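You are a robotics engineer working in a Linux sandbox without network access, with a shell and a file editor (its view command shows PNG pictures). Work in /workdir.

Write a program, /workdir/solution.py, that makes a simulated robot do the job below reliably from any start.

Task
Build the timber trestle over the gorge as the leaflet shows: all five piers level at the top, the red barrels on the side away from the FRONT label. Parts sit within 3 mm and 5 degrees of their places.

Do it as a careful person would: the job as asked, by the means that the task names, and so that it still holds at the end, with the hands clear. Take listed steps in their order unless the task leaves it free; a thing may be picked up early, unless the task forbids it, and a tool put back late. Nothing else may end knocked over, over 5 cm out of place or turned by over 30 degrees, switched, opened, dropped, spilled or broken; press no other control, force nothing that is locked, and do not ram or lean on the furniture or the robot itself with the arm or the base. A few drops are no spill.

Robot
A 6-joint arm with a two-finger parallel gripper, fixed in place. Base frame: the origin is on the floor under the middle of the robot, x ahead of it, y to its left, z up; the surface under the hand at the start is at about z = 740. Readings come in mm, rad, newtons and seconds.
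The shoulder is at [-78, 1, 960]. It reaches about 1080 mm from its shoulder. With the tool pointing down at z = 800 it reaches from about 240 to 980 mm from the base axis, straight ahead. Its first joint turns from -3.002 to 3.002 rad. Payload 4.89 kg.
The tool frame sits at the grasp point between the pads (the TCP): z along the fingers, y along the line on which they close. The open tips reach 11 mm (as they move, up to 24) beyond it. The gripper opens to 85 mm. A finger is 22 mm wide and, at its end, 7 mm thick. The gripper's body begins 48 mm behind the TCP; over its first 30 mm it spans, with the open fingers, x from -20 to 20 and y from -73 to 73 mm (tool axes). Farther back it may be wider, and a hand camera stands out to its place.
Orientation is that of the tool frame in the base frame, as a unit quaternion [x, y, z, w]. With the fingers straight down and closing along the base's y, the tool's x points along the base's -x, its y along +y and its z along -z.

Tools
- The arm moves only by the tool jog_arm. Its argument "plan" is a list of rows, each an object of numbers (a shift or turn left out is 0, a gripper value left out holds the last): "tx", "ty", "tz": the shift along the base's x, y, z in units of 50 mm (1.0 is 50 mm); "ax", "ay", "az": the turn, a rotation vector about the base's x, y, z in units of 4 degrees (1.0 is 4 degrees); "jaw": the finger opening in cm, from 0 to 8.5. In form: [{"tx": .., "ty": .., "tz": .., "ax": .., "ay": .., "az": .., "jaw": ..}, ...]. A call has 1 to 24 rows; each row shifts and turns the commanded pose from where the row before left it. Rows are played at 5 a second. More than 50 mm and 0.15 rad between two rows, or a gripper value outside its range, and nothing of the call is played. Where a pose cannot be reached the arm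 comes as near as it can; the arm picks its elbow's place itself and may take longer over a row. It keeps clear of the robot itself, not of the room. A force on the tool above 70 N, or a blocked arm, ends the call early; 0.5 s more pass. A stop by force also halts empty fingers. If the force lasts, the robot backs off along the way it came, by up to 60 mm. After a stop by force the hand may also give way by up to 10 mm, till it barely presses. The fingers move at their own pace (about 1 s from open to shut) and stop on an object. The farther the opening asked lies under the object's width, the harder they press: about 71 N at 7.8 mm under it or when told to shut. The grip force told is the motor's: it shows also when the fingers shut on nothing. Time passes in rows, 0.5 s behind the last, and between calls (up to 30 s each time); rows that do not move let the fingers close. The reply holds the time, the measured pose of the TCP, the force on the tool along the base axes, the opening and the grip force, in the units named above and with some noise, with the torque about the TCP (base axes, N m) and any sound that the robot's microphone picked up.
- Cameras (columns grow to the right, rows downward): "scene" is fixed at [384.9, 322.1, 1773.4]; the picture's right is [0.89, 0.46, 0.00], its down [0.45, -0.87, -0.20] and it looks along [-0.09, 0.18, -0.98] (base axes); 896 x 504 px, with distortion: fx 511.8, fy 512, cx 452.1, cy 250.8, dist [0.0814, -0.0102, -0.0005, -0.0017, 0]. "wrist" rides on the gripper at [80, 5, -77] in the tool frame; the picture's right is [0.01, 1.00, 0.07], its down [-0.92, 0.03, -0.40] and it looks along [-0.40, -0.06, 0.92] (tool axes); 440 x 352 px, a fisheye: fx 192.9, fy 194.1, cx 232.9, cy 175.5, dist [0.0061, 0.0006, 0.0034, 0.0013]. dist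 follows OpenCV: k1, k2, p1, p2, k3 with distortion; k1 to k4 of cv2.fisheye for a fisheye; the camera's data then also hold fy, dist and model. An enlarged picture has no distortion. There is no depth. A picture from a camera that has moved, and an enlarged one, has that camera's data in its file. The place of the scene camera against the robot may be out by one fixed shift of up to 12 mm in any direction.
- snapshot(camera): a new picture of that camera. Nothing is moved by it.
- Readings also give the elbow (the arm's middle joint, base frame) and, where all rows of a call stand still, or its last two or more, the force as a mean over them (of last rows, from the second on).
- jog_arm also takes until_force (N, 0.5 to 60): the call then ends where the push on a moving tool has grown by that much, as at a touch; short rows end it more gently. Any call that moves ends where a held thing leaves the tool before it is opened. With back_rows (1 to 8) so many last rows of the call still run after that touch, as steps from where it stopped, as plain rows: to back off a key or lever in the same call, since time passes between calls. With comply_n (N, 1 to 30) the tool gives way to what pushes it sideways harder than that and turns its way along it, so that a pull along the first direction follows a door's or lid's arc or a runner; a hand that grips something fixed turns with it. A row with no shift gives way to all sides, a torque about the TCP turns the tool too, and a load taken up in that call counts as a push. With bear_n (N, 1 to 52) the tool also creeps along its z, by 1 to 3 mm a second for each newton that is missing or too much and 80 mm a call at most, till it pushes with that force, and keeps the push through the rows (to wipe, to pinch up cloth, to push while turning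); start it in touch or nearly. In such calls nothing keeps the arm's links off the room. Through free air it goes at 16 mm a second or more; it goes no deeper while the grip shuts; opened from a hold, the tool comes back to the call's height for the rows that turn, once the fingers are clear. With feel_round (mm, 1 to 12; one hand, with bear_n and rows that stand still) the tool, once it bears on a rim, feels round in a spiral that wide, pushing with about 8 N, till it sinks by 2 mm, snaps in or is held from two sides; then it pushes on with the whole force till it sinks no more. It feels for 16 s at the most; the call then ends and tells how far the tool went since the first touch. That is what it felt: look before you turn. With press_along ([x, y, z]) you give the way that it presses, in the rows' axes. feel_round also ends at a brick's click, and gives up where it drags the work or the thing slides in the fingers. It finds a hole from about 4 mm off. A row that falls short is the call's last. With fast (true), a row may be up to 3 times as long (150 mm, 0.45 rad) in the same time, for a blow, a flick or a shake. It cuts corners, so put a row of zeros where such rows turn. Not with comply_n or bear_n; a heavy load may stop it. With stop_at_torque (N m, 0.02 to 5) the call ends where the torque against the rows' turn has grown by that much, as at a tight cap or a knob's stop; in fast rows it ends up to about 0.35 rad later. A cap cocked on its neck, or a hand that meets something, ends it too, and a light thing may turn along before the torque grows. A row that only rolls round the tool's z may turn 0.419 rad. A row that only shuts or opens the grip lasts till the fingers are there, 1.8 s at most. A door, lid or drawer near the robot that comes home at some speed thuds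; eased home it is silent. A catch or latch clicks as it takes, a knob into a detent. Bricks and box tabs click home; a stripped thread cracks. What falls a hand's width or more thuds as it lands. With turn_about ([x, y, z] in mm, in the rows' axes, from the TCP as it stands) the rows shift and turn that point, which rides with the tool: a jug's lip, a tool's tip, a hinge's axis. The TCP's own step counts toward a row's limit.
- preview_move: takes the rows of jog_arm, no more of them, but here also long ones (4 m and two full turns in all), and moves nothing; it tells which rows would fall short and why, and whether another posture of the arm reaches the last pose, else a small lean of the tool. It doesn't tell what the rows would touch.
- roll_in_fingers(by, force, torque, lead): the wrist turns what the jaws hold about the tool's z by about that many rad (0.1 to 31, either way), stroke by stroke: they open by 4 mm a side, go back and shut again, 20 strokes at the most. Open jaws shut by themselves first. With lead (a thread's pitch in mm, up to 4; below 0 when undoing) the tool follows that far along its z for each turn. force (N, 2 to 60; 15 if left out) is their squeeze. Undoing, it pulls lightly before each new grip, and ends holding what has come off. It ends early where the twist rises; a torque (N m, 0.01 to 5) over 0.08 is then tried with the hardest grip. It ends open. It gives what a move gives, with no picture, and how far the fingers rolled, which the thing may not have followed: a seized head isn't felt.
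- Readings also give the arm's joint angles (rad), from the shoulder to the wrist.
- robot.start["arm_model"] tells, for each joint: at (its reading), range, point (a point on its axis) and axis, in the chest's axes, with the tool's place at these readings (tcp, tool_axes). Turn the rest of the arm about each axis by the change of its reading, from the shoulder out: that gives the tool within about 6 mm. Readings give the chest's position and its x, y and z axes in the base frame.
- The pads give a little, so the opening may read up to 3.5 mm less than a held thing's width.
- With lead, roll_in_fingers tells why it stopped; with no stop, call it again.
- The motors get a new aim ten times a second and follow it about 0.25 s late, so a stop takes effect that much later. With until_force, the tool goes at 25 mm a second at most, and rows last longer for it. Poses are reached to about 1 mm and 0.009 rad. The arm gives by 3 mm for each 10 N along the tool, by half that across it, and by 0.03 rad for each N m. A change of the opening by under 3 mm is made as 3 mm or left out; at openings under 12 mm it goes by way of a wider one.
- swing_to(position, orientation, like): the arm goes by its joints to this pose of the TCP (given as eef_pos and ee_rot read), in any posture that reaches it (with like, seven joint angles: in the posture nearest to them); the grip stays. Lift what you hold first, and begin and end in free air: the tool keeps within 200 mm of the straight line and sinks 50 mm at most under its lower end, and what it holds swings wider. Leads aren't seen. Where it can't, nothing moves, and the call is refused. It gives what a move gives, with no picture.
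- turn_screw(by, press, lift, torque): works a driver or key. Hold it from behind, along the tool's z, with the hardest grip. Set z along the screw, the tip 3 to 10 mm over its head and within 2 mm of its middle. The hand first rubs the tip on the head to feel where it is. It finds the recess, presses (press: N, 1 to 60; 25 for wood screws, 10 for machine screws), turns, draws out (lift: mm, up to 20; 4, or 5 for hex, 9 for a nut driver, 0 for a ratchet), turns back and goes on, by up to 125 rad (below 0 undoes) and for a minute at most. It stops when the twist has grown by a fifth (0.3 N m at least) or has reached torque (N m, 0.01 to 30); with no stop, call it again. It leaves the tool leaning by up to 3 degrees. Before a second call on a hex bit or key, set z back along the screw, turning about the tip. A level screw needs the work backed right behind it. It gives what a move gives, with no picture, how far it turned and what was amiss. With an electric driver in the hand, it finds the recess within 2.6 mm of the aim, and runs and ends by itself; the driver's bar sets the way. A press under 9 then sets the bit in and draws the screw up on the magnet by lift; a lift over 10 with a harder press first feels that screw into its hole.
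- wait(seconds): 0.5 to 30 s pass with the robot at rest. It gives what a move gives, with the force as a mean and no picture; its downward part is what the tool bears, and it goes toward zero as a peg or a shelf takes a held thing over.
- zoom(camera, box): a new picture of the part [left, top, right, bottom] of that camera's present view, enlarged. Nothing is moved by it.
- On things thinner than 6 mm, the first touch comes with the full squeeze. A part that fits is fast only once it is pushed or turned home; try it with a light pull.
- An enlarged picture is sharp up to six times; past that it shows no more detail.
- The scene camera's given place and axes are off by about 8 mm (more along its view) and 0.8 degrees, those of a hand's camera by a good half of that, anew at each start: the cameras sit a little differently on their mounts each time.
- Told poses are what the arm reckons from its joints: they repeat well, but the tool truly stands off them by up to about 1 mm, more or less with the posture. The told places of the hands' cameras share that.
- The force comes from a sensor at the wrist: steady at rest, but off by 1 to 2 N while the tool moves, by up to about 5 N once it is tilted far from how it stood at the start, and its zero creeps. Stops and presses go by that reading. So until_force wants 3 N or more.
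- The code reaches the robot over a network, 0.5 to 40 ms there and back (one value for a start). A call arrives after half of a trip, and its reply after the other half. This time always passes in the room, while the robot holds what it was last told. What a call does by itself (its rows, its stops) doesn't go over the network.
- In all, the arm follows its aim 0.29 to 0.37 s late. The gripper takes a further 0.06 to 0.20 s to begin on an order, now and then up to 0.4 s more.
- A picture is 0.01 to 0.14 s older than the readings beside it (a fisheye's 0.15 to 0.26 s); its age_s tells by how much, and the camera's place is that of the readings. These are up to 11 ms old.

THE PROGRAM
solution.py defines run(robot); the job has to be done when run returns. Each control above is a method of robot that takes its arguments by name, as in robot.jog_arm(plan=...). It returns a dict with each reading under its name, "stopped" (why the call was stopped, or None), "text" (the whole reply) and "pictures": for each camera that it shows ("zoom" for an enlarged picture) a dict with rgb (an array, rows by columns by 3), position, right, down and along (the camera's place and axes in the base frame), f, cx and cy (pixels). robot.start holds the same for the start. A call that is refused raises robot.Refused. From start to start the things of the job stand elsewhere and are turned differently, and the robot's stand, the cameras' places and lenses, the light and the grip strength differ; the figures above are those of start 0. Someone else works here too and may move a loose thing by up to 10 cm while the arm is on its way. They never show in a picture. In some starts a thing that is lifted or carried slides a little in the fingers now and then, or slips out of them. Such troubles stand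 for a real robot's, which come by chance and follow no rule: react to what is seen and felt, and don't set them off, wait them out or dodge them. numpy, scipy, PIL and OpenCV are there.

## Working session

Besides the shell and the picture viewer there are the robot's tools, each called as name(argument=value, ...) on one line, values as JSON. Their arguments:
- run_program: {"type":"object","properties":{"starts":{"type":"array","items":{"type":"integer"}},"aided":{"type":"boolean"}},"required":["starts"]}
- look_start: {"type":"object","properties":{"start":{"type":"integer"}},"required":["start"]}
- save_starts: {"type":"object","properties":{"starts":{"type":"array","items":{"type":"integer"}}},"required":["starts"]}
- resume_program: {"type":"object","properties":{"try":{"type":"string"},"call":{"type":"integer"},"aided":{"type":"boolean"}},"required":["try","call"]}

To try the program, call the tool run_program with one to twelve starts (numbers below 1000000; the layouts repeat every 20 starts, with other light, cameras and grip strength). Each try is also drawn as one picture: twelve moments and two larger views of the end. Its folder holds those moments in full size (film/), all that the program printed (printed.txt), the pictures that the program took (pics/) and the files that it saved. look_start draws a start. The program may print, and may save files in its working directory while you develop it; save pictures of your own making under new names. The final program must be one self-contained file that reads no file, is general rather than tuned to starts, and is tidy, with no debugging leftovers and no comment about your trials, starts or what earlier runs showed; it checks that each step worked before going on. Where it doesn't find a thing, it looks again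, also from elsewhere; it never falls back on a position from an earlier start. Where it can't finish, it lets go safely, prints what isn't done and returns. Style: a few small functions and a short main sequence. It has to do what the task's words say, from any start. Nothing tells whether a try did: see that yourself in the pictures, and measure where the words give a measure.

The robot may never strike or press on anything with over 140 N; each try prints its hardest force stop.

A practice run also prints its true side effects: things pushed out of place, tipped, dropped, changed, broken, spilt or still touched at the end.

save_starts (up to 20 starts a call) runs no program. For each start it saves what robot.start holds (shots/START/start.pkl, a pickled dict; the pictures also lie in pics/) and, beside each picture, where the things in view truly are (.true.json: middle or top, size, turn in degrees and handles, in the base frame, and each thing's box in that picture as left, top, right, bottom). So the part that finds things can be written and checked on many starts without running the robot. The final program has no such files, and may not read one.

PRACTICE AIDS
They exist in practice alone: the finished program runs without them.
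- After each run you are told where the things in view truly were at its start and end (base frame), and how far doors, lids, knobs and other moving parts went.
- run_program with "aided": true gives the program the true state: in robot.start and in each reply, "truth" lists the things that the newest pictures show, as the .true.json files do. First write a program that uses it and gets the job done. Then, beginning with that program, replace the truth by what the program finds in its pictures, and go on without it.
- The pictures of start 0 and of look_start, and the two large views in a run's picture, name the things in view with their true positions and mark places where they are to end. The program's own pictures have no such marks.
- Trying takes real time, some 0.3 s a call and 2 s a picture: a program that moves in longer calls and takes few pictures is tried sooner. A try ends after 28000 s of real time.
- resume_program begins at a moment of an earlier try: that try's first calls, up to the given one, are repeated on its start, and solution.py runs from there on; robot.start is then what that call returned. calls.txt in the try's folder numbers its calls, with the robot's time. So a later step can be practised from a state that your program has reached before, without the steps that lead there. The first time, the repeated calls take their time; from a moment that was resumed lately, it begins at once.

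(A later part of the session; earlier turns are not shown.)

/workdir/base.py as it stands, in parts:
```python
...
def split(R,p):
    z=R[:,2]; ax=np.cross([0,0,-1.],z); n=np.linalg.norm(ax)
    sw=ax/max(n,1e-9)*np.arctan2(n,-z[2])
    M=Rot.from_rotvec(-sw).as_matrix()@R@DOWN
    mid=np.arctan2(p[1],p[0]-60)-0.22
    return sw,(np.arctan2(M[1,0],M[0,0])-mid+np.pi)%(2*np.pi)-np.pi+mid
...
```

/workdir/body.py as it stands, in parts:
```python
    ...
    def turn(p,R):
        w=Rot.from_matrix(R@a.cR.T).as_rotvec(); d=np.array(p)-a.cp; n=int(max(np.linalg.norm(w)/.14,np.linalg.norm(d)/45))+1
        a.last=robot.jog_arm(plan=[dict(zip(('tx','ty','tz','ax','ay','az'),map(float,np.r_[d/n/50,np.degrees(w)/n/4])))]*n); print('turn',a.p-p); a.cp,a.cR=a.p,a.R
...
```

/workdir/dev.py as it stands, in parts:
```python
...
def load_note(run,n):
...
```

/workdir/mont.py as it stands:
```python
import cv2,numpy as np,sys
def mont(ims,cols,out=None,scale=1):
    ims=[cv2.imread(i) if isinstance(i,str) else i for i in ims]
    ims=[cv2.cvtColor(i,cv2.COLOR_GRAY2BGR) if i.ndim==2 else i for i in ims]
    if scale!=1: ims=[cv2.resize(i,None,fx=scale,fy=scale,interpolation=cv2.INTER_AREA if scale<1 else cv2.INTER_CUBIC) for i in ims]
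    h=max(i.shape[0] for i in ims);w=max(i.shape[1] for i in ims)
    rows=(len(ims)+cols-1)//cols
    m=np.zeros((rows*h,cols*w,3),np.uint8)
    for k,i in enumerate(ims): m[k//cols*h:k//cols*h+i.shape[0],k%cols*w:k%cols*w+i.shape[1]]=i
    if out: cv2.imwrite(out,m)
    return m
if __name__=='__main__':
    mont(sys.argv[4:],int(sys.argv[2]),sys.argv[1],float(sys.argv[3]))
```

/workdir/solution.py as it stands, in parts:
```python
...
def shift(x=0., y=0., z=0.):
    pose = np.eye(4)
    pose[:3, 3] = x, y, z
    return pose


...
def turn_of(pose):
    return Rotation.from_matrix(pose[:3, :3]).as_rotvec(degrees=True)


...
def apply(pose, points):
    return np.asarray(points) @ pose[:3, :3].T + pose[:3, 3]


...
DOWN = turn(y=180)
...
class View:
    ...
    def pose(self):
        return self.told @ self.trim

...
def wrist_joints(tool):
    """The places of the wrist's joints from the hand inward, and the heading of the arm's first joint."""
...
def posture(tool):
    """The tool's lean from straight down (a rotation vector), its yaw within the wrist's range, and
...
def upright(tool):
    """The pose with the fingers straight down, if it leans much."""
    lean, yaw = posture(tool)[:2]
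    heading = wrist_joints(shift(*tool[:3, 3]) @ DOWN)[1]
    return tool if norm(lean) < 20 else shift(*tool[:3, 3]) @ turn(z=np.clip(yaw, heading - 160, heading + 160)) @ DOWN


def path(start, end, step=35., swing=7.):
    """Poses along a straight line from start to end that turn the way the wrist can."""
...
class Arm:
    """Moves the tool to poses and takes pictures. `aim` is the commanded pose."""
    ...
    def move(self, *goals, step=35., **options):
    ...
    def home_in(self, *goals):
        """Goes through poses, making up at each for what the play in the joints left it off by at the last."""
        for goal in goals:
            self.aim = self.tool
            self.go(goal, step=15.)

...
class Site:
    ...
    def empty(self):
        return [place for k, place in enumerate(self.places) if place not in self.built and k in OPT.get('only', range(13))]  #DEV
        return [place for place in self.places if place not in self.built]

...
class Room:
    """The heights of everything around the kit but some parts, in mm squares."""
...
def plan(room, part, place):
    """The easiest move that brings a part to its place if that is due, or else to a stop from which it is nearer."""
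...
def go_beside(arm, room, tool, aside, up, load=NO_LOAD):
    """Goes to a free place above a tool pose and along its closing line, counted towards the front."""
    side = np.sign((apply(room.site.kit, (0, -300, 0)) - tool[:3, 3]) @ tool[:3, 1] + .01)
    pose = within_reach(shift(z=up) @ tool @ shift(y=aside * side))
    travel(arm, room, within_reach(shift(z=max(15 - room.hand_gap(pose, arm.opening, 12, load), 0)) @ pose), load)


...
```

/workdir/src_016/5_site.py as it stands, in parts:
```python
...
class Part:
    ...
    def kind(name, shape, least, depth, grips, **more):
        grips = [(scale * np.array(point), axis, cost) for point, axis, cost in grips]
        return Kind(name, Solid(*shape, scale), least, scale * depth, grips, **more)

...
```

```bash
cd /workdir && cat lg.sh lh.sh opt.sh build.sh res.py; ls runs | tail -30; tail -40 solution.py
```

```text
#!/bin/bash
# lg.sh run 'from-regex' nlines
awk "/$2/{f=1} f" runs/$1/printed.txt | grep -v '\] gorge' | head -${3:-20} | tr -s ' ' | cut -c1-${4:-130}
#!/bin/bash
# lh.sh run from-regex nlines
./lg.sh $1 "$2" 400 125 | egrep 'sides|miss|plan|inspect|Trouble|width .* of|down|close|unbuilt' | sed 's/plan: width/P/; s/score//; s/inspect n[0-9]*/insp/; s/ cost [0-9.]*//; s/hover.*down: off/down/; s/to place/to/; s/ 0\./ ./g; s/\.0,/,/g' | head -$3 | tr -s ' ' | tr '\n' ';'; echo
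#!/bin/bash
sed -i "s/^OPT = .*/OPT = dict($1)  #DEV/" /workdir/src/0_dev.py; /workdir/build.sh
#!/bin/bash
cd /workdir
if [ "$1" = final ]; then cat src/[1-9]*.py | grep -v '#DEV' > solution.py; else cat src/[0-9]*.py > solution.py; fi
python3 -c "import ast;ast.parse(open('solution.py').read())" && wc -l solution.py
# res.py RUN NOTE  < code : solution.py that restores the site of that note and runs the code (default: build on)
import sys,pickle,subprocess,textwrap,numpy as np
run,n=sys.argv[1],int(sys.argv[2]); code=sys.stdin.read().strip() or 'build(arm, site)'
subprocess.run('./build.sh')
D=pickle.load(open(f'runs/{run}/n{n:03d}.pkl','rb')); st=D['state']
L=lambda a:'np.array(%s)'%np.round(a,7).tolist()
loose=list(st['loose'])
if D['tag'] in('inspect','sides'):
    i=min((i for i,(k,p) in enumerate(loose) if k==D['kind']),key=lambda i:np.linalg.norm((loose[i][1]-D['seen'])[:3,3])); loose.pop(i); loose.append((D['kind'],D['seen']))
open('solution.py','a').write(f'''

def run(robot):
    robot.start['pictures'] = robot.snapshot(camera='wrist')['pictures']
    arm = Arm(robot); dev_start(robot); arm.trim[:] = {L(D['trim'])}; STEP[:] = [-1]
    site = Site({L(st['kit'])}, {st['scale']}); site.follow_gorge({L(st['gorge'])}); site.surveys = 2
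    K = {{p.kind.name: p.kind for p in site.places}}
    site.loose = [{', '.join('Part(K[%r], %s)'%(k,L(p)) for k,p in loose)}]
    site.built = {{{', '.join('site.places[%d]: Part(site.places[%d].kind, %s)'%(i,i,L(p)) for i,p in st['built'])}}}
    part = site.loose[-1]; site.left_at = part.middle
    try:
{textwrap.indent(code,' '*8)}
    except Trouble as t: print('Stopped', t)
    print(' ' * 2500, 'BUILT', len(site.built), TROUBLES, 't %.0f' % (time.time() - T0))
''')
017_start2
018_start3
018_start5
018_start7
018_start8
019_start5
020_start5
021_start3
021_start8
022_start40
022_start42
022_start43
022_start45
023_start45
024_start45
025_start1
025_start2
025_start6
025_start9
026_start1
027_start1
028_start2
029_start45
030_start45
031_start46
031_start48
031_start49
031_start50
031_start51
031_start53
        empty = site.empty()
        if not empty:
            return
        tries[empty[0]] += 1
        if tries[empty[0]] > OPT.get('tries', 99): raise Trouble('gave up')  #DEV
        if tries[empty[0]] > TRIES_PER_PLACE:
            raise Trouble(f'the {empty[0].kind.name} could not be placed')
        print(f'Next: the {empty[0].kind.name}')
        print('  call', arm.calls, 't %.0f' % (time.time() - T0)); STEP[:] = [site.places.index(empty[0])]  #DEV
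        all_known = attempt(fill, arm, site, empty[0]) and bool(site.empty())
    raise Trouble('the table could not be looked over')


def run(robot):
    arm, site = Arm(robot), None
    dev_start(robot)  #DEV
    try:
        site = Site(*find_kit(arm))
        build(arm, site)
        print('The trestle is built.')
    except Trouble as trouble:
        undone = [place.kind.name for place in site.empty()] if site else ['all parts']
        print(f'Stopped, as {trouble}. Not placed: {", ".join(undone) or "nothing"}.')
    arm.move(within_reach(shift(z=150) @ arm.aim))
    print(' ' * 2500, 'BUILT', len(site.built), TROUBLES, 't %.0f' % (time.time() - T0))  #DEV

def run(robot):
    arm = Arm(robot); R = {}
    for x, y, yaw in ((40, 837, 105), (145, 865, 105), (253, 694, 83), (440, 560, 82), (130, 630, 95), (320, 600, 170)):
        tool = shift(x, y, 905) @ turn(z=yaw) @ DOWN
        err = lambda: (arm.tool - tool)[:2, 3].round(1)
        for mode in 'AB':
          for aside in (27, -38):
            arm.go(shift(z=50) @ tool); arm.go(shift(z=23) @ tool @ shift(y=aside)); arm.go(shift(z=23) @ tool); e = [err()]
            for h in (12, 8, 4) if mode == 'A' else (12, 9, 6, 4, 3, 2):
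                arm.home_in(shift(z=7 + h) @ tool); e.append(err())
            arm.move(shift(z=6) @ tool, step=2., until_force=9); e.append(err())
            R.setdefault(mode, []).append(e)
            if aside == 27 and x < 300: print(mode, *('%.1f,%.1f' % tuple(v) for v in e), turn_of(arm.tool @ inv(tool)).round(1))
    for m in R: print(m, 'rms', np.sqrt(np.mean(np.square(R[m]), 0)).T.round(2).tolist(), 'mean', np.mean(R[m], 0).T.round(2).tolist())
```

```bash
cd /workdir && cat dev.py sn.py cr2.py ed.py
```

```text
import glob,pickle,json,time,sys
exec(''.join(open(f).read() for f in sorted(glob.glob('/workdir/src/[0-9]*.py'))))
from mont import mont
def scene_view(n):
    s=pickle.load(open(f'shots/{n}/start.pkl','rb')); p=dict(s['pictures']['scene'])
    K=np.array([[p['f'],0,p['cx']-.5],[0,p['fy'],p['cy']-.5],[0,0,1]])
    p['rgb']=cv2.undistort(p['rgb'],K,p['dist'])
    return View(p), json.load(open(f'shots/{n}/pics/000_scene.true.json'))['things'], s
def true_kit(t):
    g=lambda k:np.array([x for x in t if x['name'].startswith(k+' ')][0]['centre'],float)
    a,b=g('tallest'),g('shortest'); s=norm((b-a)[:2])/550
    o=a+(b-a)*245/550
    return shift(o[0],o[1],a[2]-46.3*s)@turn(z=np.degrees(np.arctan2((b-a)[1],(b-a)[0]))),s
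def unpack(ds,trim,opening=85):
    out=[]
    for d in ds:
        T=d['told']
        out.append(View(dict(rgb=d['rgb'],f=d['f'],cx=d['centre'][0]+.5,cy=d['centre'][1]+.5,right=T[:3,0],down=T[:3,1],along=T[:3,2],position=T[:3,3]),trim,[(hand_screen(d.get('opening',opening)),d['tool'])]))
    return out
def draw(view,items,k=1.5,gamma=.8,hand=False):
    im=cv2.resize(np.uint8(255*(view.rgb[:,:,::-1]/255)**gamma),None,fx=k,fy=k,interpolation=cv2.INTER_CUBIC)
    for i,(solid,pose) in enumerate(items):
        near=[apply(pose,solid.edges[view.outline(solid,pose,[x for j,x in enumerate(items) if j!=i]),0])]
        for p in (view.project(near[0])+.5)*k-.5: cv2.circle(im,tuple((p*16).round().astype(int)),12,[(0,0,255),(255,0,255),(0,255,255),(255,255,0)][i%4],-1,cv2.LINE_AA,4)
    if hand:
        m=cv2.resize(view.unhidden([]),None,fx=k,fy=k)
        cv2.drawContours(im,cv2.findContours(1-m,cv2.RETR_LIST,1)[0],-1,(0,255,0),1)
    return im
def load(n):
    D=pickle.load(open(f'data/s{n}.pkl','rb'))
    trim=D['trim'].copy(); V=unpack(D['cal'],trim); S=unpack(D['views'],trim)
    P,s=fit(Solid(*gorge_shape(),step=4.),D['kit']@np.diag([D['scale']]*3+[1]),V+S,(5, 5, 5, .005, .005, 1, 1, 3, 3, 3, .4, .4, .4), (2,1.2, .7, .5))
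    truth=[]
    for t in D['truth']:
        if 'centre' in t and not any(norm(np.subtract(t['centre'],u['centre']))<2 for u in truth): truth.append(t)
    return Site(shift(*P[:3,3])@turn(z=yaw_of(P)),norm(P[:3,0])),V,S,truth
def report(p,truth):
    nm=p.kind.name.split()
    c=[t for t in truth if all(w in t['name'].split() for w in nm)]
    t=min(c,key=lambda t:norm(p.middle-t['centre']))
    d=p.middle-t['centre']; tilt=np.degrees(np.arccos(np.clip(p.pose[2,2],-1,1)))
    per=360/len(p.kind.twins)
    dy=(np.degrees(np.arctan2(p.pose[1,0],p.pose[0,0]))-t['yaw']+per/2)%per-per/2
    return '%.2f d=%.0f yaw%+.0f tilt %.0f/%d'%(p.score,norm(d),dy,tilt,t['tilt'])

def stocked(n):
    kit,scale,ps=pickle.load(open(f'data/p{n}.pkl','rb')); site=Site(kit,scale)
    K={p.kind.name:p.kind for p in site.places}
    site.loose=[Part(K[nm],pose) for nm,pose in ps]
    site.loose=[site.settled(p) if p.kind.name=='stringer' else p for p in site.loose]
    return site
SITES={}
def load_note(run,n):
    D=pickle.load(open(f'runs/{run}/n{n:03d}.pkl','rb')); st=D['state']
    if run not in SITES: SITES[run]=Site(st['kit'],st['scale'])
    site=SITES[run]; site.built={}; site.follow_gorge(st['gorge'])
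    K={p.kind.name:p.kind for p in (*site.places,site.gorge)}
    site.loose=[Part(K[nm],p) for nm,p in st['loose']]
    site.built={site.places[i]:Part(site.places[i].kind,p) for i,p in st['built']}
    part=None
    if D['kind']:
        c=[p for p in (site.gorge,*site.parts()) if p.kind.name==D['kind']]
        part=min(c,key=lambda p:norm((p.pose-D['seen'])[:3,3])) if c else Part(K[D['kind']],D['seen'])
        if part is not site.gorge: part.pose=D['before']
    return unpack(D['views'],D['trim']),site,part,D
def notes(run,tag):
    import re
    return [int(m) for m in re.findall(r'\[(\d+)\] '+tag,open(f'runs/{run}/printed.txt').read())]
def stations_of(V,D):
    it=iter(V); return [[next(it) for _ in range(k)] for k in D['sizes']]

def stock(site,st):
    likely=site.recall(sum(st,[]))
    for kind in sorted(site.missing(), key=lambda kind: -len(kind.solid.edges)):
        site.accept([part for part in likely if part.kind is kind] + site.lying_parts(kind, st),sum(st,[]))
def desc(site,p): return '%s %s t%.0f %.2f'%(p.kind.name,apply(inv(site.kit),p.middle).round().astype(int),tilt_of(p.pose),p.score)

def learn(run,upto):
    for n in notes(run,'inspect'):
        if n<upto:
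            V,site,p,D=load_note(run,n); q=Part(p.kind,D['seen'])
            if p.kind.tint is None: p.kind.tint=np.median(q.tints(V,site.bodies(p)),0)
from dev import *
ims=[]
k=float(sys.argv[1]); run=None; al=False
for a in sys.argv[2:]:
    if a=='all': al=True; continue
    if '_' in a: run=a; continue
    V,site,part,D=load_note(run,int(a))
    for v in V:
        B=[(part.kind.solid,D['seen'])] if part else [p.body for p in site.parts()]
        if al and part: B+=[p.body for p in site.parts() if p is not part]
        im=draw(v,B,k); cv2.putText(im,a,(5,20),0,.7,(0,255,0),2); ims.append(im)
mont(ims,min(len(ims),int(2000/440/k)),'v/a.png')
from dev import *
# cr2.py R px cols [o] run n ...
R,px,cols=float(sys.argv[1]),int(sys.argv[2]),int(sys.argv[3]); ims=[]; over=False
for a in sys.argv[4:]:
    if a=='o': over=True; continue
    if '_' in a: run=a; continue
    V,site,part,D=load_note(run,int(a)); part.pose=D['seen']; p=part.middle
    for v in V:
        if not v.frames(p): continue
        k=px/2/(R*v.f/norm(p-v.eye)); im=cv2.getRectSubPix(draw(v,[part.body] if over else [],k),(px,px),tuple(map(float,(v.project(p)+.5)*k)))
        cv2.putText(im,a,(5,20),0,.7,(0,255,0),2); ims.append(im)
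mont(ims,cols,'v/a.png')
def sub(f,a,b):
    f='/workdir/src/'+f; s=open(f).read(); assert s.count(a)==1,(f,a,s.count(a)); open(f,'w').write(s.replace(a,b))
def span(f,a,b,new):
    s=open('/workdir/src/'+f).read(); i=s.index(a); j=s.index(b,i) if b else len(s); open('/workdir/src/'+f,'w').write(s[:i]+new+s[j:])
```

```bash
cd /workdir && head -c 3500 runs/031_start49/printed.txt | tr -s ' '; echo; grep -n -i 'short' runs/031_start49/calls.txt | head -5 | cut -c1-400; head -3 runs/031_start49/calls.txt | cut -c1-300
```

```text
spot 0 0.5118518518518519
gorge support 0.6902134572845747
 [1] survey 
 gorge in survey 0.56 [0.5 0.1]
missing [] [('deck', [-279.0, -99.0, 6.0], 0, 0.65), ('deck', [284.0, -94.0, 5.0], 0, 0.57), ('stringer', [-43.0, -193.0, 5.0], 0, 0.58), ('stringer', [-2.0, -105.0, 5.0], 0, 0.57), ('abutment', [301.0, -219.0, 18.0], 12, 0.58), ('abutment', [-345.0, -220.0, 19.0], 11, 0.56), ('barrel', [-331.0, -154.0, 9.0], 0, 0.77), ('barrel', [302.0, -148.0, 8.0], 0, 0.7)]
Next: the tallest pier
 call 57 t 195
 plan: width 7.4 cost 0.0 at [ 0. -0. 72.] lean 0 -> 0, to place [0. 0.]
 [2] inspect n2 score 0.54 moved [0.4 0.4]
 width 7.2 of 7.4, force 94
 [3] held n2 2s score 0.51 slid [-0.5 -0. -0. ] [-0.1 0.1 0.1]
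 [4] gorge n2 score 0.66 off [-0.4 0.3 0.4] -0.06
 hover: off [0.8 0.5] down: off [-0. -0.1 -0.6] [-0.1 0.2 -0.1] [-1.1, -2.1, 6.3] 
 [5] inspect n2 score 0.46 moved [0.6 0.2]
 [6] gorge n2 score 0.65 off [0.1 0. 0. ] 0.02
 miss [0.7 0.2]
Next: the abutment
 call 86 t 249
 plan: width 53.8 cost 0.0 at [ 0. -0. 9.] lean 12 -> 0, to place [0. 0.]
 [7] inspect n2 score 0.59 moved [1.6 0.6]
 width 54.0 of 53.8, force 56
 [8] held n2 2s score 0.61 slid [ 0.2 0.3 -0.6] [ 0. -0.4 -0.1]
 [9] gorge n1 score 0.69 off [-0.4 -0.2 -0.5] -0.01
 hover: off [0.9 0.3] down: off [-0.1 0.2 0.3] [-0. 0. -0.2] [-0.9, -0.8, 0.4] 8: the force on
 [10] inspect n2 score 0.57 moved [0.8 0.2]
 [11] gorge n1 score 0.69 off [ 0.1 0.6 -0.1] -0.12
 miss [0.7 0.3]
Next: the abutment
 call 114 t 285
 plan: width 53.8 cost 0.0 at [ 0. -0. 9.] lean 11 -> 0, to place [0. 0.]
Trouble: the arm fell short
 [12] survey 
 gorge in survey 0.66 [0.4 0.1]
missing [] []
Next: the abutment
 call 150 t 306
 plan: width 53.8 cost 0.0 at [ 0. -0. 9.] lean 11 -> 0, to place [0. 0.]
Trouble: the arm fell short
 [13] survey 
 gorge in survey 0.62 [0.3 0.1]
missing [] []
Next: the abutment
 call 185 t 329
 plan: width 53.8 cost 0.0 at [ 0. -0. 9.] lean 11 -> 0, to place [0. 0.]
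Trouble: the arm fell short
 [14] survey 
 gorge in survey 0.59 [0.4 0.1]
missing [] []
Next: the abutment
 call 221 t 352
 plan: width 53.8 cost 0.0 at [ 0. -0. 9.] lean 11 -> 0, to place [0. 0.]
Trouble: the arm fell short
 [15] survey 
 gorge in survey 0.63 [0.2 0.1]
missing [] []
Next: the abutment
 call 257 t 373
 plan: width 53.8 cost 0.0 at [ 0. -0. 9.] lean 11 -> 0, to place [0. 0.]
Trouble: the arm fell short
 [16] survey 
 gorge in survey 0.60 [0.1 0. ]
missing [] []
Next: the abutment
 call 292 t 395
 plan: width 53.8 cost 0.0 at [ 0. -0. 9.] lean 11 -> 0, to place [0. 0.]
Trouble: the arm fell short
 [17] survey 
 gorge in survey 0.63 [0.3 0. ]
missing [] []
Next: the abutment
 call 328 t 418
 plan: width 53.8 cost 0.0 at [ 0. -0. 9.] lean 11 -> 0, to place [0. 0.]
Trouble: the arm fell short
Trouble: the arm fell short
 [18] survey 
 gorge in survey 0.65 [0.2 0. ]
missing [] []
Next: the abutment
 call 369 t 445
 plan: width 53.8 cost 0.0 at [ 0. -0. 9.] lean 11 -> 0, to place [0. 0.]
Trouble: the arm fell short
 [19] survey 
 gorge in survey 0.61 [0.2 0. ]
missing [] []
Next: the abutment
 call 404 t 466
 plan: width 53.8 cost 0.0 at [ 0. -0. 9.] lean 11 -> 0, to place [0. 0.]
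Trouble: the arm fell short
 [20] survey 
 gorge in survey 0.64 [0.2 0. ]
missing [] []
Next: the abutment
 call 440 t 488
 plan: width 53.8 cost 0.0 at [ 0. -0. 9.] lean 11 -> 0, to place [0. 0.]
Trouble: the arm fell short
 [21] survey 
 g
1 0.1 s zoom
2 7.2 s jog_arm
3 7.2 s zoom
```

run_program(starts=[46])

```text
start 46: the program ran to its end; ended at 246 s after 204 calls; force stops 0; side effects: none; picture: runs/032_start46/film.png
truly, at the start (base frame, mm): shortest timber pier middle [392.0, 883.0, 772.0], turned -165.0 degrees; medium timber pier middle [-185.0, 736.0, 787.0], turned 15.0 degrees; tallest timber pier middle [-127.0, 744.0, 796.0], turned -165.0 degrees; tall timber pier middle [334.0, 873.0, 792.0], turned 15.0 degrees; short timber pier middle [-240.0, 714.0, 778.0], turned -165.0 degrees; stone abutment middle [-282.0, 674.0, 765.0], turned 8.0 degrees; long stringer middle [164.0, 624.0, 756.0], turned -162.0 degrees; track deck middle [-161.0, 632.0, 757.0], turned -159.0 degrees; red water barrel middle [-148.0, 584.0, 760.0], turned 106.0 degrees; stone abutment middle [417.0, 780.0, 774.0], turned 118.0 degrees; long stringer middle [185.0, 692.0, 756.0], turned -172.0 degrees; track deck middle [541.0, 755.0, 753.0], turned -62.0 degrees; red water barrel middle [467.0, 724.0, 760.0], turned 18.0 degrees; trestle kit board middle [119.0, 749.0, 750.0], turned 15.0 degrees; plaster gorge middle [104.0, 806.0, 786.0], turned 15.0 degrees
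truly, at the end (base frame, mm): shortest timber pier middle [392.0, 883.0, 772.0], turned -165.0 degrees; medium timber pier middle [-185.0, 736.0, 787.0], turned 15.0 degrees; tallest timber pier middle [-127.0, 744.0, 796.0], turned -165.0 degrees; tall timber pier middle [334.0, 873.0, 792.0], turned 15.0 degrees; short timber pier middle [-240.0, 714.0, 778.0], turned -165.0 degrees; stone abutment middle [-282.0, 674.0, 765.0], turned 8.0 degrees; long stringer middle [164.0, 624.0, 756.0], turned -162.0 degrees; track deck middle [-161.0, 632.0, 757.0], turned -159.0 degrees; red water barrel middle [-148.0, 584.0, 760.0], turned 106.0 degrees; stone abutment middle [417.0, 780.0, 774.0], turned 118.0 degrees; long stringer middle [185.0, 692.0, 756.0], turned -172.0 degrees; track deck middle [541.0, 755.0, 753.0], turned -62.0 degrees; red water barrel middle [467.0, 724.0, 760.0], turned 18.0 degrees; trestle kit board middle [119.0, 749.0, 750.0], turned 15.0 degrees; plaster gorge middle [104.0, 806.0, 786.0], turned 15.0 degrees
A 0.0,0.1 0.0,0.0 -0.2,0.3 0.8,-0.2 0.8,-0.3 [-0.3 -0.2  0.1]
B -0.3,-0.3 -0.2,0.4 0.2,-0.8 -0.1,0.7 -0.5,-0.3 0.9,0.5 -0.3,0.1 -0.4,0.1 [-0.1 -0.2 -0.3]
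A -0.3,-0.1 -0.2,0.7 0.5,-0.7 0.0,0.7 0.0,0.7 [-0.   0.2 -0.5]
B 0.5,-0.3 -0.2,0.1 -0.2,0.0 -0.3,0.0 0.7,-0.6 -0.2,0.5 -0.3,0.5 -0.3,0.6 [-0.1 -0.3  0.1]
A -0.3,0.0 -0.7,-0.7 0.6,0.0 -0.1,0.4 0.3,0.4 [-0.  -0.3 -0.1]
B -0.1,-0.2 -0.3,-0.3 0.0,0.4 0.0,0.0 -0.1,0.1 -0.3,-0.1 0.8,-0.2 0.8,-0.1 [-0.2 -0.1 -0.1]
A -0.2,-0.1 -0.4,-0.3 -0.3,0.0 -0.2,-0.4 -0.3,0.1 [ 0.2  0.  -0.1]
B 0.5,0.1 0.2,-0.6 -0.8,0.0 0.3,0.1 0.4,0.2 -0.1,-0.5 -0.4,0.4 -0.6,0.6 [ 0.2  0.  -0.1]
A rms [[0.43, 0.39, 0.4, 0.46, 0.44], [0.3, 0.48, 0.41, 0.45, 0.45]] mean [[0.02, -0.11, 0.09, -0.02, -0.04], [0.08, -0.08, 0.07, 0.02, 0.1]]
B rms [[0.38, 0.3, 0.32, 0.37, 0.43, 0.47, 0.35, 0.43], [0.3, 0.47, 0.4, 0.4, 0.32, 0.41, 0.28, 0.31]] mean [[-0.02, 0.09, -0.12, -0.07, -0.04, 0.2, -0.12, -0.17], [-0.17, 0.04, 0.02, -0.01, 0.1, -0.0, 0.06, 0.19]]
```

```bash
cd /workdir && ./build.sh && cat >> solution.py <<'EOF'

def run(robot):
    arm = Arm(robot); R = {}
    for x, y, yaw in ((40, 837, 105), (145, 865, 105), (253, 694, 83), (440, 560, 82), (130, 630, 95), (320, 600, 170)):
        tool = shift(x, y, 905) @ turn(z=yaw) @ DOWN
        err = lambda: (arm.tool - tool)[:2, 3].round(1)
        for mode, gain, dz in (('C', .5, 0), ('D', .5, .5), ('E', 1, 0), ('F', 1, .5)):
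          for aside in (27, -38):
            arm.go(shift(z=50) @ tool); arm.go(shift(z=23) @ tool @ shift(y=aside)); arm.go(shift(z=23) @ tool)
            arm.home_in(shift(z=19) @ tool); arm.go(shift(z=14) @ tool, step=2.); e = [err()]
            for k in range(6):
                if norm(err()) < .21: break
                aim = arm.aim
                arm.go(shift(*-gain * err(), -dz) @ arm.aim); arm.aim = shift(z=-dz) @ aim; e.append(err())
            arm.move(shift(z=6) @ tool, step=2., until_force=9); e.append(err())
            R.setdefault(mode, []).append([*e[0], *e[-2], *e[-1], len(e) - 2])
            if aside == 27 and x < 300: print(mode, *('%.1f,%.1f' % tuple(v) for v in e), turn_of(arm.tool @ inv(tool)).round(1))
    for m in R: print(m, 'rms', np.sqrt(np.mean(np.square(R[m]), 0)).T.round(2).tolist())
EOF
cat > t31.py <<'EOF'
from dev import *
V,site,part,D=load_note('031_start49',12)
print(site.kit.round(2))
part=[p for p in site.loose if p.kind.name=='abutment'][0]; place=site.empty()[0]
room=Room(site,part); move=plan(room,part,place); tool=move.start.pose@move.grasp.pose
print(tool.round(2),posture(tool))
class A:
    opening=68
    aim=D['views'][-1]['tool']
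    def go(s,*g,**k):
        for p in g:
            print(p[:3,3].round(),np.round(posture(p)[1:]), 'min', np.round(np.min([posture(q)[2:] for q in path(s.aim,p)],0))); s.aim=p
        print()
a=A(); room=Room(site); tool=upright(tool)
along = apply(inv(tool), part.points)[:, 0]
near = tool @ shift(max(along.max() - 100, 0))
go_beside(a,room,near,55,75); go_beside(a,room,near,-40,55)
EOF
export OMP_NUM_THREADS=1 OPENBLAS_NUM_THREADS=1; python3 t31.py; sed -n 112,122p runs/031_start49/calls.txt; ls runs/031_start49 | head; cat body.py | head -40
```

```text
1647 solution.py
[[ 1.0000e+00 -9.0000e-02  0.0000e+00  1.8787e+02]
 [ 9.0000e-02  1.0000e+00  0.0000e+00  5.8804e+02]
 [ 0.0000e+00  0.0000e+00  1.0000e+00  7.4784e+02]
 [ 0.0000e+00  0.0000e+00  0.0000e+00  1.0000e+00]]
[[ 1.0000e+00  4.0000e-02 -1.0000e-02 -1.3631e+02]
 [ 4.0000e-02 -9.8000e-01  1.9000e-01  3.3690e+02]
 [-0.0000e+00 -1.9000e-01 -9.8000e-01  7.7376e+02]
 [ 0.0000e+00  0.0000e+00  0.0000e+00  1.0000e+00]] (array([10.97779914,  0.61050791,  0.        ]), np.float64(182.42690772693499), np.float64(86.55348447837747), np.float64(91.18686038966331))
[-163.  451. 1059.] [ 95. 162.  56.] min [162.  56.]
[-163.  451. 1059.] [ 95. 162.  56.] min [162.  56.]
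[-134.  283.  838.] [182.  88.  10.] min [88. -2.]
[-134.  283.  838.] [182.  88.  10.] min [88. 10.]

[-134.  283.  838.] [182.  88.  10.] min [88. 10.]
[-134.  283.  838.] [182.  88.  10.] min [88. 10.]
[-138.  376.  836.] [182.  86.  68.] min [86. 10.]
[-138.  376.  836.] [182.  86.  68.] min [86. 68.]

112 149.6 s jog_arm
113 149.6 s zoom
114 149.8 s zoom
115 151.2 s jog_arm
116 154.1 s jog_arm
117 155.8 s jog_arm
118 156.6 s jog_arm
119 157.5 s jog_arm
120 162.9 s jog_arm
121 164.0 s jog_arm
122 164.0 s zoom
calls.txt
film
film.png
n001.pkl
n002.pkl
n003.pkl
n004.pkl
n005.pkl
n006.pkl
n007.pkl
def run(robot):
    a=Arm(robot)
    Z=748.55
    def reach(w): return 24-56.7+np.sqrt(57**2-(w/2-6)**2)
    def tool(z,x):
        z=np.array(z,float); z/=np.linalg.norm(z); y=np.cross(z,x); y/=np.linalg.norm(y); return np.array([np.cross(y,z),y,z]).T
    def turn(p,R):
        w=Rot.from_matrix(R@a.cR.T).as_rotvec(); d=np.array(p)-a.cp; n=int(max(np.linalg.norm(w)/.14,np.linalg.norm(d)/45))+1
        a.last=robot.jog_arm(plan=[dict(zip(('tx','ty','tz','ax','ay','az'),map(float,np.r_[d/n/50,np.degrees(w)/n/4])))]*n); print('turn',a.p-p); a.cp,a.cR=a.p,a.R
    try:
        S=np.array([330,600,1150.])
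        H=rz(np.pi/2)@DOWN
        a.go(S,H)
        F=tool([0,1,0],[0,0,-1])
        turn(S,F)
        for R in (F,F@rz(np.pi/2)):
            turn(S,R)
            for j in (85,65,40,20,0) if R is F else (85,20):
                a.go(jaw=j,tail=5); a.zoom_at(S-R[:,2]*85,125,f'grip{j}','scene')
                if R is F: a.zoom_at(S+R[:,2]*10,75,f'wgrip{j}')
        turn(S,F); turn(S,H)
        for name,P,yaw,w,tip,half in (('deck',(-54.9,502.7),-.3,54,2.5,90),('abut',(573.7,558.3),59.85,24.7,14,40),('abut2',(573.7,558.3),149.85,55,14,40),('barrel',(498.7,585.9),90,13.6,5,15),('pier',(-32.3,623.7),101.4,7.6,66,60),('str',(223.4,531.8),11.36,9.5,2,60)):
            R=rz(np.radians(yaw))@DOWN; p=np.r_[P,Z+tip+reach(w)]
            a.go(p+[0,0,130],R,jaw=w+14); a.go(p+[0,0,20]); a.verbose=True
            a.go(p,step=10,until_force=8); a.zoom_at(p+[0,0,-15],60,name+'_pre')
            a.go(jaw=max(w-6,0),tail=4); a.zoom_at(p+[0,0,-15],60,name+'_grip')
            a.go(p+[0,0,130]); a.zoom_at(a.p+[0,0,-15],100,name+'_held'); a.verbose=False
            if name!='abut2':
                a.go(S,H); U=tool([0,1,.75],[0,0,-1]); turn(S+[0,100,100],U); a.zoom_at(a.p+U[:,2]*20,half,name+'_under','scene')
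                turn(S+[0,100,100],U@rz(np.pi/2)); a.zoom_at(a.p+U[:,2]*20,half,name+'_under','scene'); turn(S+[0,100,100],U); turn(S,H)
            a.go(p+[0,0,130],R); a.zoom_at(a.p+[0,0,-15],100,name+'_held');a.go(p+[0,0,12]); a.verbose=True
            r=a.go(p-[0,0,3],step=2,until_force=5); print(r['text'][:600])
            a.go(jaw=w+14,tail=3); a.go(p+[0,0,130]); a.verbose=False
        a.verbose=True
        p=np.array([440,620,Z+24.]); a.go(p+[0,0,130],H,jaw=0); a.go(p+[0,0,6]); 
        for k in range(9): a.go(a.cp-[0,0,1],tail=3)
        a.go(p+[0,0,200])
    finally: pickle.dump(LOG,open('log.pkl','wb'))
```

run_program(starts=[46])

```text
start 46: the program ran to its end; ended at 650 s after 532 calls; force stops 0; side effects: none; picture: runs/033_start46/film.png
truly, at the start (base frame, mm): shortest timber pier middle [392.0, 883.0, 772.0], turned -165.0 degrees; medium timber pier middle [-185.0, 736.0, 787.0], turned 15.0 degrees; tallest timber pier middle [-127.0, 744.0, 796.0], turned -165.0 degrees; tall timber pier middle [334.0, 873.0, 792.0], turned 15.0 degrees; short timber pier middle [-240.0, 714.0, 778.0], turned -165.0 degrees; stone abutment middle [-282.0, 674.0, 765.0], turned 8.0 degrees; long stringer middle [164.0, 624.0, 756.0], turned -162.0 degrees; track deck middle [-161.0, 632.0, 757.0], turned -159.0 degrees; red water barrel middle [-148.0, 584.0, 760.0], turned 106.0 degrees; stone abutment middle [417.0, 780.0, 774.0], turned 118.0 degrees; long stringer middle [185.0, 692.0, 756.0], turned -172.0 degrees; track deck middle [541.0, 755.0, 753.0], turned -62.0 degrees; red water barrel middle [467.0, 724.0, 760.0], turned 18.0 degrees; trestle kit board middle [119.0, 749.0, 750.0], turned 15.0 degrees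; plaster gorge middle [104.0, 806.0, 786.0], turned 15.0 degrees
truly, at the end (base frame, mm): shortest timber pier middle [392.0, 883.0, 772.0], turned -165.0 degrees; medium timber pier middle [-185.0, 736.0, 787.0], turned 15.0 degrees; tallest timber pier middle [-127.0, 744.0, 796.0], turned -165.0 degrees; tall timber pier middle [334.0, 873.0, 792.0], turned 15.0 degrees; short timber pier middle [-240.0, 714.0, 778.0], turned -165.0 degrees; stone abutment middle [-282.0, 674.0, 765.0], turned 8.0 degrees; long stringer middle [164.0, 624.0, 756.0], turned -162.0 degrees; track deck middle [-161.0, 632.0, 757.0], turned -159.0 degrees; red water barrel middle [-148.0, 584.0, 760.0], turned 106.0 degrees; stone abutment middle [417.0, 780.0, 774.0], turned 118.0 degrees; long stringer middle [185.0, 692.0, 756.0], turned -172.0 degrees; track deck middle [541.0, 755.0, 753.0], turned -62.0 degrees; red water barrel middle [467.0, 724.0, 760.0], turned 18.0 degrees; trestle kit board middle [119.0, 749.0, 750.0], turned 15.0 degrees; plaster gorge middle [104.0, 806.0, 786.0], turned 15.0 degrees
C -0.6,0.6 -0.6,0.6 0.5,0.2 0.5,0.2 -0.5,-0.2 -0.4,-0.2 -0.4,-0.2 0.4,-0.2 [-0.1  0.1  0.3]
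D -0.1,0.3 -0.1,0.3 -0.2,0.4 -0.2,0.4 -0.4,-0.6 -0.3,0.4 -0.2,0.4 0.0,-0.1 [-0.   0.   0.2]
E -0.8,0.4 0.1,0.2 0.1,0.2 0.1,0.2 -0.2,-0.7 0.2,0.2 0.1,0.2 0.2,-0.1 [-0.   0.  -0.3]
F -0.7,-0.3 0.9,0.6 -0.6,-0.2 0.5,-0.4 -0.6,-0.1 0.1,0.8 0.5,-0.3 0.5,-0.1 [ 0.2 -0.5 -0.2]
C -0.4,-0.3 -0.2,0.7 -0.4,-0.2 -0.4,-0.2 1.0,0.2 -0.2,0.6 -0.7,-0.4 -0.7,-0.2 [-0.   0.2  0.3]
D 0.2,-0.2 0.2,-0.2 -0.7,0.4 0.4,-0.2 -0.6,0.2 0.5,-0.4 0.4,0.0 0.3,0.0 [0.1 0.1 0.3]
E -0.5,0.1 0.5,-0.4 -0.4,0.1 -0.4,0.1 0.9,0.5 -0.5,0.1 0.8,-0.5 0.6,-0.2 [-0.  -0.3  0.2]
F 0.0,0.4 0.1,0.4 0.0,-0.6 0.1,0.1 0.2,0.2 [-0.  -0.3 -0.3]
C 0.4,-0.3 -0.4,-0.1 -0.4,-0.1 1.0,0.6 -0.4,0.1 -0.4,0.1 0.5,-0.6 0.8,0.1 [ 0.  -0.  -0.3]
D -0.2,-0.2 -0.2,-0.2 -0.2,-0.2 -0.2,0.5 -0.2,0.5 0.5,-0.7 -0.3,0.6 0.1,0.4 [ 0.  -0.   0.2]
E 0.2,-0.1 0.2,-0.1 -0.7,0.4 0.4,-0.1 0.3,-0.1 -0.7,0.1 0.3,-0.1 0.3,0.0 [ 0.  -0.   0.2]
F 0.7,-0.5 -0.4,-0.2 -0.1,0.7 -0.5,-0.2 0.4,-0.6 -0.2,0.7 0.3,-0.2 0.2,-0.4 [ 0.  -0.   0.2]
C 0.7,0.8 -0.9,0.2 0.2,0.0 0.1,-0.4 [-0.3  0.1 -0.1]
D -0.4,0.3 -0.5,0.2 -0.5,0.2 0.3,-0.2 0.3,-0.2 -0.4,0.5 -0.4,0.5 -0.1,0.1 [ 0.2  0.  -0.1]
E 0.1,0.8 -0.1,-0.1 -0.3,-0.2 [-0.3 -0.3 -0.1]
F 0.2,-0.2 0.2,-0.3 -0.7,0.1 0.2,-0.4 0.2,-0.4 -0.4,1.2 0.2,-0.1 0.2,-0.2 [-0.2  0.2 -0.1]
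C rms [0.4, 0.44, 0.35, 0.43, 0.46, 0.4, 5.51]
D rms [0.32, 0.33, 0.28, 0.35, 0.25, 0.23, 5.33]
E rms [0.41, 0.32, 0.42, 0.35, 0.38, 0.26, 5.48]
F rms [0.42, 0.35, 0.32, 0.32, 0.29, 0.42, 5.4]
```

```bash
cd /workdir && ./build.sh && cat >> solution.py <<'EOF'

def run(robot):
    arm = Arm(robot); R = {}
    for x, y, yaw in ((40, 837, 105), (145, 865, 105), (253, 694, 83), (440, 560, 82), (130, 630, 95), (320, 600, 170)):
        tool = shift(x, y, 905) @ turn(z=yaw) @ turn(.4, -.7) @ DOWN
        for mode, dz, roll, spin in (('G', 10, 1, 1.2), ('H', 10, -1, 1.2), ('I', 15, 1, -1.2)):
          for aside in (27, -38):
            h = wrist_joints(tool)[1]; goal = shift(z=10) @ tool
            P = [shift(*goal[:3, 3] + k * dz * Z) @ turn(*k * apply(turn(z=h), (roll, 0, spin))) @ shift(*-goal[:3, 3]) @ goal for k in (2, 1, 0)]
            err = lambda: np.r_[(arm.tool - tool)[:2, 3], turn_of(arm.tool @ inv(arm.aim))]
            arm.go(shift(z=23) @ tool @ shift(y=aside)); arm.go(P[0]); arm.go(P[1], step=5.); e = [err()]
            arm.aim = arm.tool; arm.go(P[2], step=5.); e.append(err())
            arm.move(shift(z=6) @ tool, step=2., until_force=9); e.append(err())
            arm.move(shift(z=0) @ tool, step=2., until_force=9); e.append(err())
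            R.setdefault(mode, []).append(e)
            if aside == 27 and x < 300: print(mode, *('%.1f,%.1f' % tuple(v[:2]) for v in e), e[-1][2:].round(1))
    for m in R: print(m, 'rms', np.sqrt(np.mean(np.square(R[m]), 0)).round(2).tolist())
    P = lambda x, y, z, yaw, lean: shift(x, y, z) @ turn(lean) @ turn(z=yaw) @ DOWN
    arm.go(P(-163, 451, 1059, 95, 0)); print(arm.move(P(-134, 283, 838, 182, 11)), arm.reading['text'][:900])
EOF
```

```text
1647 solution.py
```

run_program(starts=[49])

```text
start 49: the program ran to its end; ended at 319 s after 218 calls; force stops 0; side effects: none; picture: runs/034_start49/film.png
truly, at the start (base frame, mm): shortest timber pier middle [471.0, 613.0, 769.0], turned -175.0 degrees; medium timber pier middle [-95.0, 570.0, 782.0], turned 5.0 degrees; tallest timber pier middle [-39.0, 568.0, 791.0], turned -175.0 degrees; tall timber pier middle [414.0, 614.0, 788.0], turned 5.0 degrees; short timber pier middle [-150.0, 558.0, 774.0], turned -175.0 degrees; stone abutment middle [-137.0, 339.0, 767.0], turned -178.0 degrees; long stringer middle [195.0, 484.0, 754.0], turned 3.0 degrees; track deck middle [-81.0, 465.0, 754.0], turned -169.0 degrees; red water barrel middle [-128.0, 405.0, 757.0], turned 129.0 degrees; stone abutment middle [506.0, 397.0, 767.0], turned 135.0 degrees; long stringer middle [162.0, 392.0, 754.0], turned 4.0 degrees; track deck middle [479.0, 520.0, 754.0], turned -179.0 degrees; red water barrel middle [502.0, 467.0, 757.0], turned 1.0 degrees; trestle kit board middle [193.0, 533.0, 747.0], turned 5.0 degrees; plaster gorge middle [188.0, 588.0, 782.0], turned 5.0 degrees
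truly, at the end (base frame, mm): shortest timber pier middle [471.0, 613.0, 769.0], turned -175.0 degrees; medium timber pier middle [-95.0, 570.0, 782.0], turned 5.0 degrees; tallest timber pier middle [-39.0, 568.0, 791.0], turned -175.0 degrees; tall timber pier middle [414.0, 614.0, 788.0], turned 5.0 degrees; short timber pier middle [-150.0, 558.0, 774.0], turned -175.0 degrees; stone abutment middle [-137.0, 339.0, 767.0], turned -178.0 degrees; long stringer middle [195.0, 484.0, 754.0], turned 3.0 degrees; track deck middle [-81.0, 465.0, 754.0], turned -169.0 degrees; red water barrel middle [-128.0, 405.0, 757.0], turned 129.0 degrees; stone abutment middle [506.0, 397.0, 767.0], turned 135.0 degrees; long stringer middle [162.0, 392.0, 754.0], turned 4.0 degrees; track deck middle [479.0, 520.0, 754.0], turned -179.0 degrees; red water barrel middle [502.0, 467.0, 757.0], turned 1.0 degrees; plaster gorge middle [188.0, 588.0, 782.0], turned 5.0 degrees; trestle kit board middle [193.0, 533.0, 747.0], turned 5.0 degrees
G 0.1,-0.1 -0.1,0.1 0.0,0.3 0.2,0.9 [ 0.  -0.2 -0. ]
H 0.2,0.0 0.0,-0.1 0.1,0.0 0.0,-0.1 [ 0.1  0.1 -0.3]
I 0.2,0.0 0.0,0.0 0.0,0.3 0.1,0.1 [ 0.  -0.2  0.3]
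G 0.0,0.0 -0.3,0.0 -0.3,-0.2 0.0,-0.3 [-0.4 -0.1  0.1]
H -0.3,0.1 0.5,0.3 0.2,0.1 0.4,0.4 [-0.2  0.3 -0.3]
I 0.3,-0.3 -0.1,0.1 0.0,0.0 -0.2,0.2 [-0.1  0.1  0.3]
G 0.0,0.1 0.0,0.5 -0.2,0.6 0.0,0.5 [-0.2 -0.3  0.1]
H -0.1,0.1 -0.2,0.5 -0.4,0.2 -0.2,0.4 [-0.2  0.1 -0.3]
I 0.1,0.5 -0.1,-0.3 -0.4,-0.4 -0.2,-0.4 [-0.1 -0.2  0.4]
G -0.6,0.5 0.6,-0.5 0.7,-0.5 0.5,-0.5 [-0.  -0.1 -0.1]
H 0.8,0.1 0.0,0.0 -0.3,0.1 -0.1,0.1 [-0.3  0.3 -0.4]
I 0.4,-0.3 -0.1,0.6 0.1,0.6 0.0,0.6 [-0.1  0.1  0.3]
G rms [[0.31, 0.29, 0.23, 0.25, 0.22], [0.31, 0.3, 0.18, 0.22, 0.17], [0.33, 0.32, 0.18, 0.22, 0.16], [0.33, 0.41, 0.18, 0.24, 0.16]]
H rms [[0.42, 0.33, 0.2, 0.2, 0.14], [0.31, 0.27, 0.14, 0.21, 0.26], [0.3, 0.3, 0.13, 0.22, 0.24], [0.27, 0.26, 0.13, 0.22, 0.24]]
I rms [[0.48, 0.33, 0.17, 0.2, 0.34], [0.29, 0.27, 0.15, 0.18, 0.23], [0.22, 0.32, 0.15, 0.18, 0.24], [0.3, 0.29, 0.14, 0.19, 0.24]]
the arm fell short time_s: 319.1
eef_pos: [-153.9, 398.3, 987.8]
ee_rot: [0.876, -0.481, -0.013, -0.028]
force: [-0.7, 0.7, -0.6]
ft_torque: [-0.1, -0.09, 0.01]
gripper_width: 85.2
finger_force: 0.1
joint angles: [1.772, -0.093, 0.0, 2.084, 2.053, 1.587, -0.367]
elbow: [61.2, -39.8, 1382.9]
out of reach, approached as far as the arm can: row 5 (row 5: the arm would meet the robot's body; short by 11.0 mm and 0.07 rad)
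joints allow a turn about the tool's z of: [3.316, -2.618]
chest position: [-0.2, -0.1, 960.1]
chest axes: [[1.0, 0.0, 0.0], [0.0, 1.0, 0.0], [0.0, 0.0, 1.0]]
```

View /workdir/runs/034_start49/film.png

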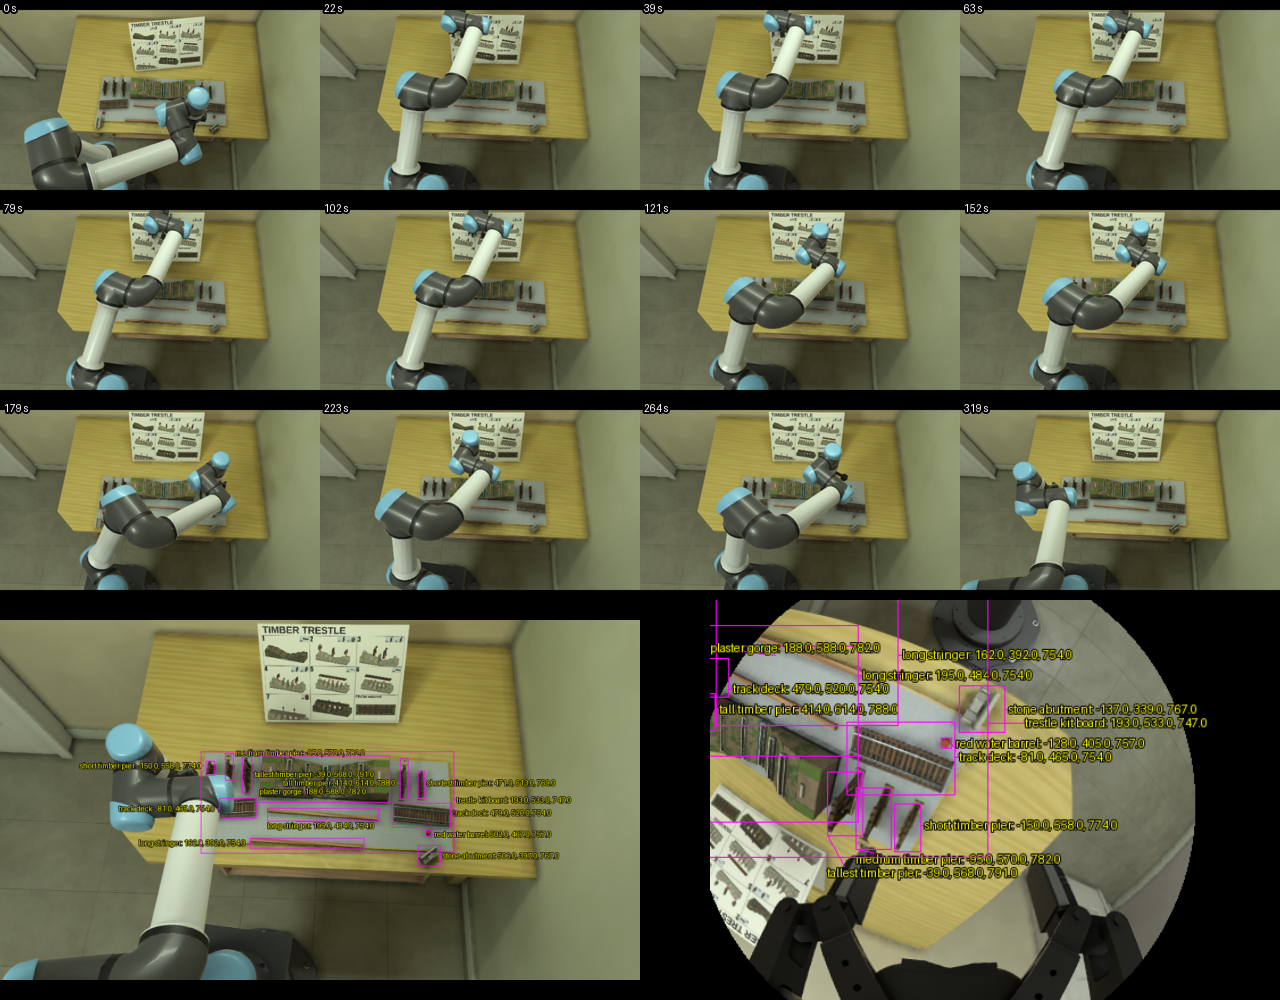

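```bash
cd /workdir && ./build.sh && cat >> solution.py <<'EOF'

def run(robot):
    arm = Arm(robot); out = []
    arm.go(shift(100, 600, 1100) @ turn(z=90) @ DOWN)
    for h in (-10, 10, 30, 50, 70, 80, 90, 100, 110, 120, 135):
        for z in (950, 1080):
            T = lambda r: shift(60, 0, 0) @ turn(z=h) @ shift(r, 134, z) @ DOWN
            if arm.move(T(520)): print('start', h, z, arm.reading['joint angles'] if 'joint angles' in arm.reading else arm.reading.keys())
            goal = T(240); a = arm.aim; d = (goal - a)[:3, 3] / 50 / 24
            r = robot.jog_arm(plan=[dict(tx=float(d[0]), ty=float(d[1]), tz=float(d[2]))] * 24); arm.reading = r; arm.aim = arm.tool
            why = [l for l in r['text'].split('\n') if 'out of reach' in l]
            q = [l for l in r['text'].split('\n') if 'joint angles' in l][0][13:]
            print(h, z, q, np.round(r['elbow']), why and why[0][60:100], round(posture(arm.tool)[3]))
            arm.move(T(520))
    print(robot.start['arm_model'])
EOF
```

```text
1647 solution.py
```

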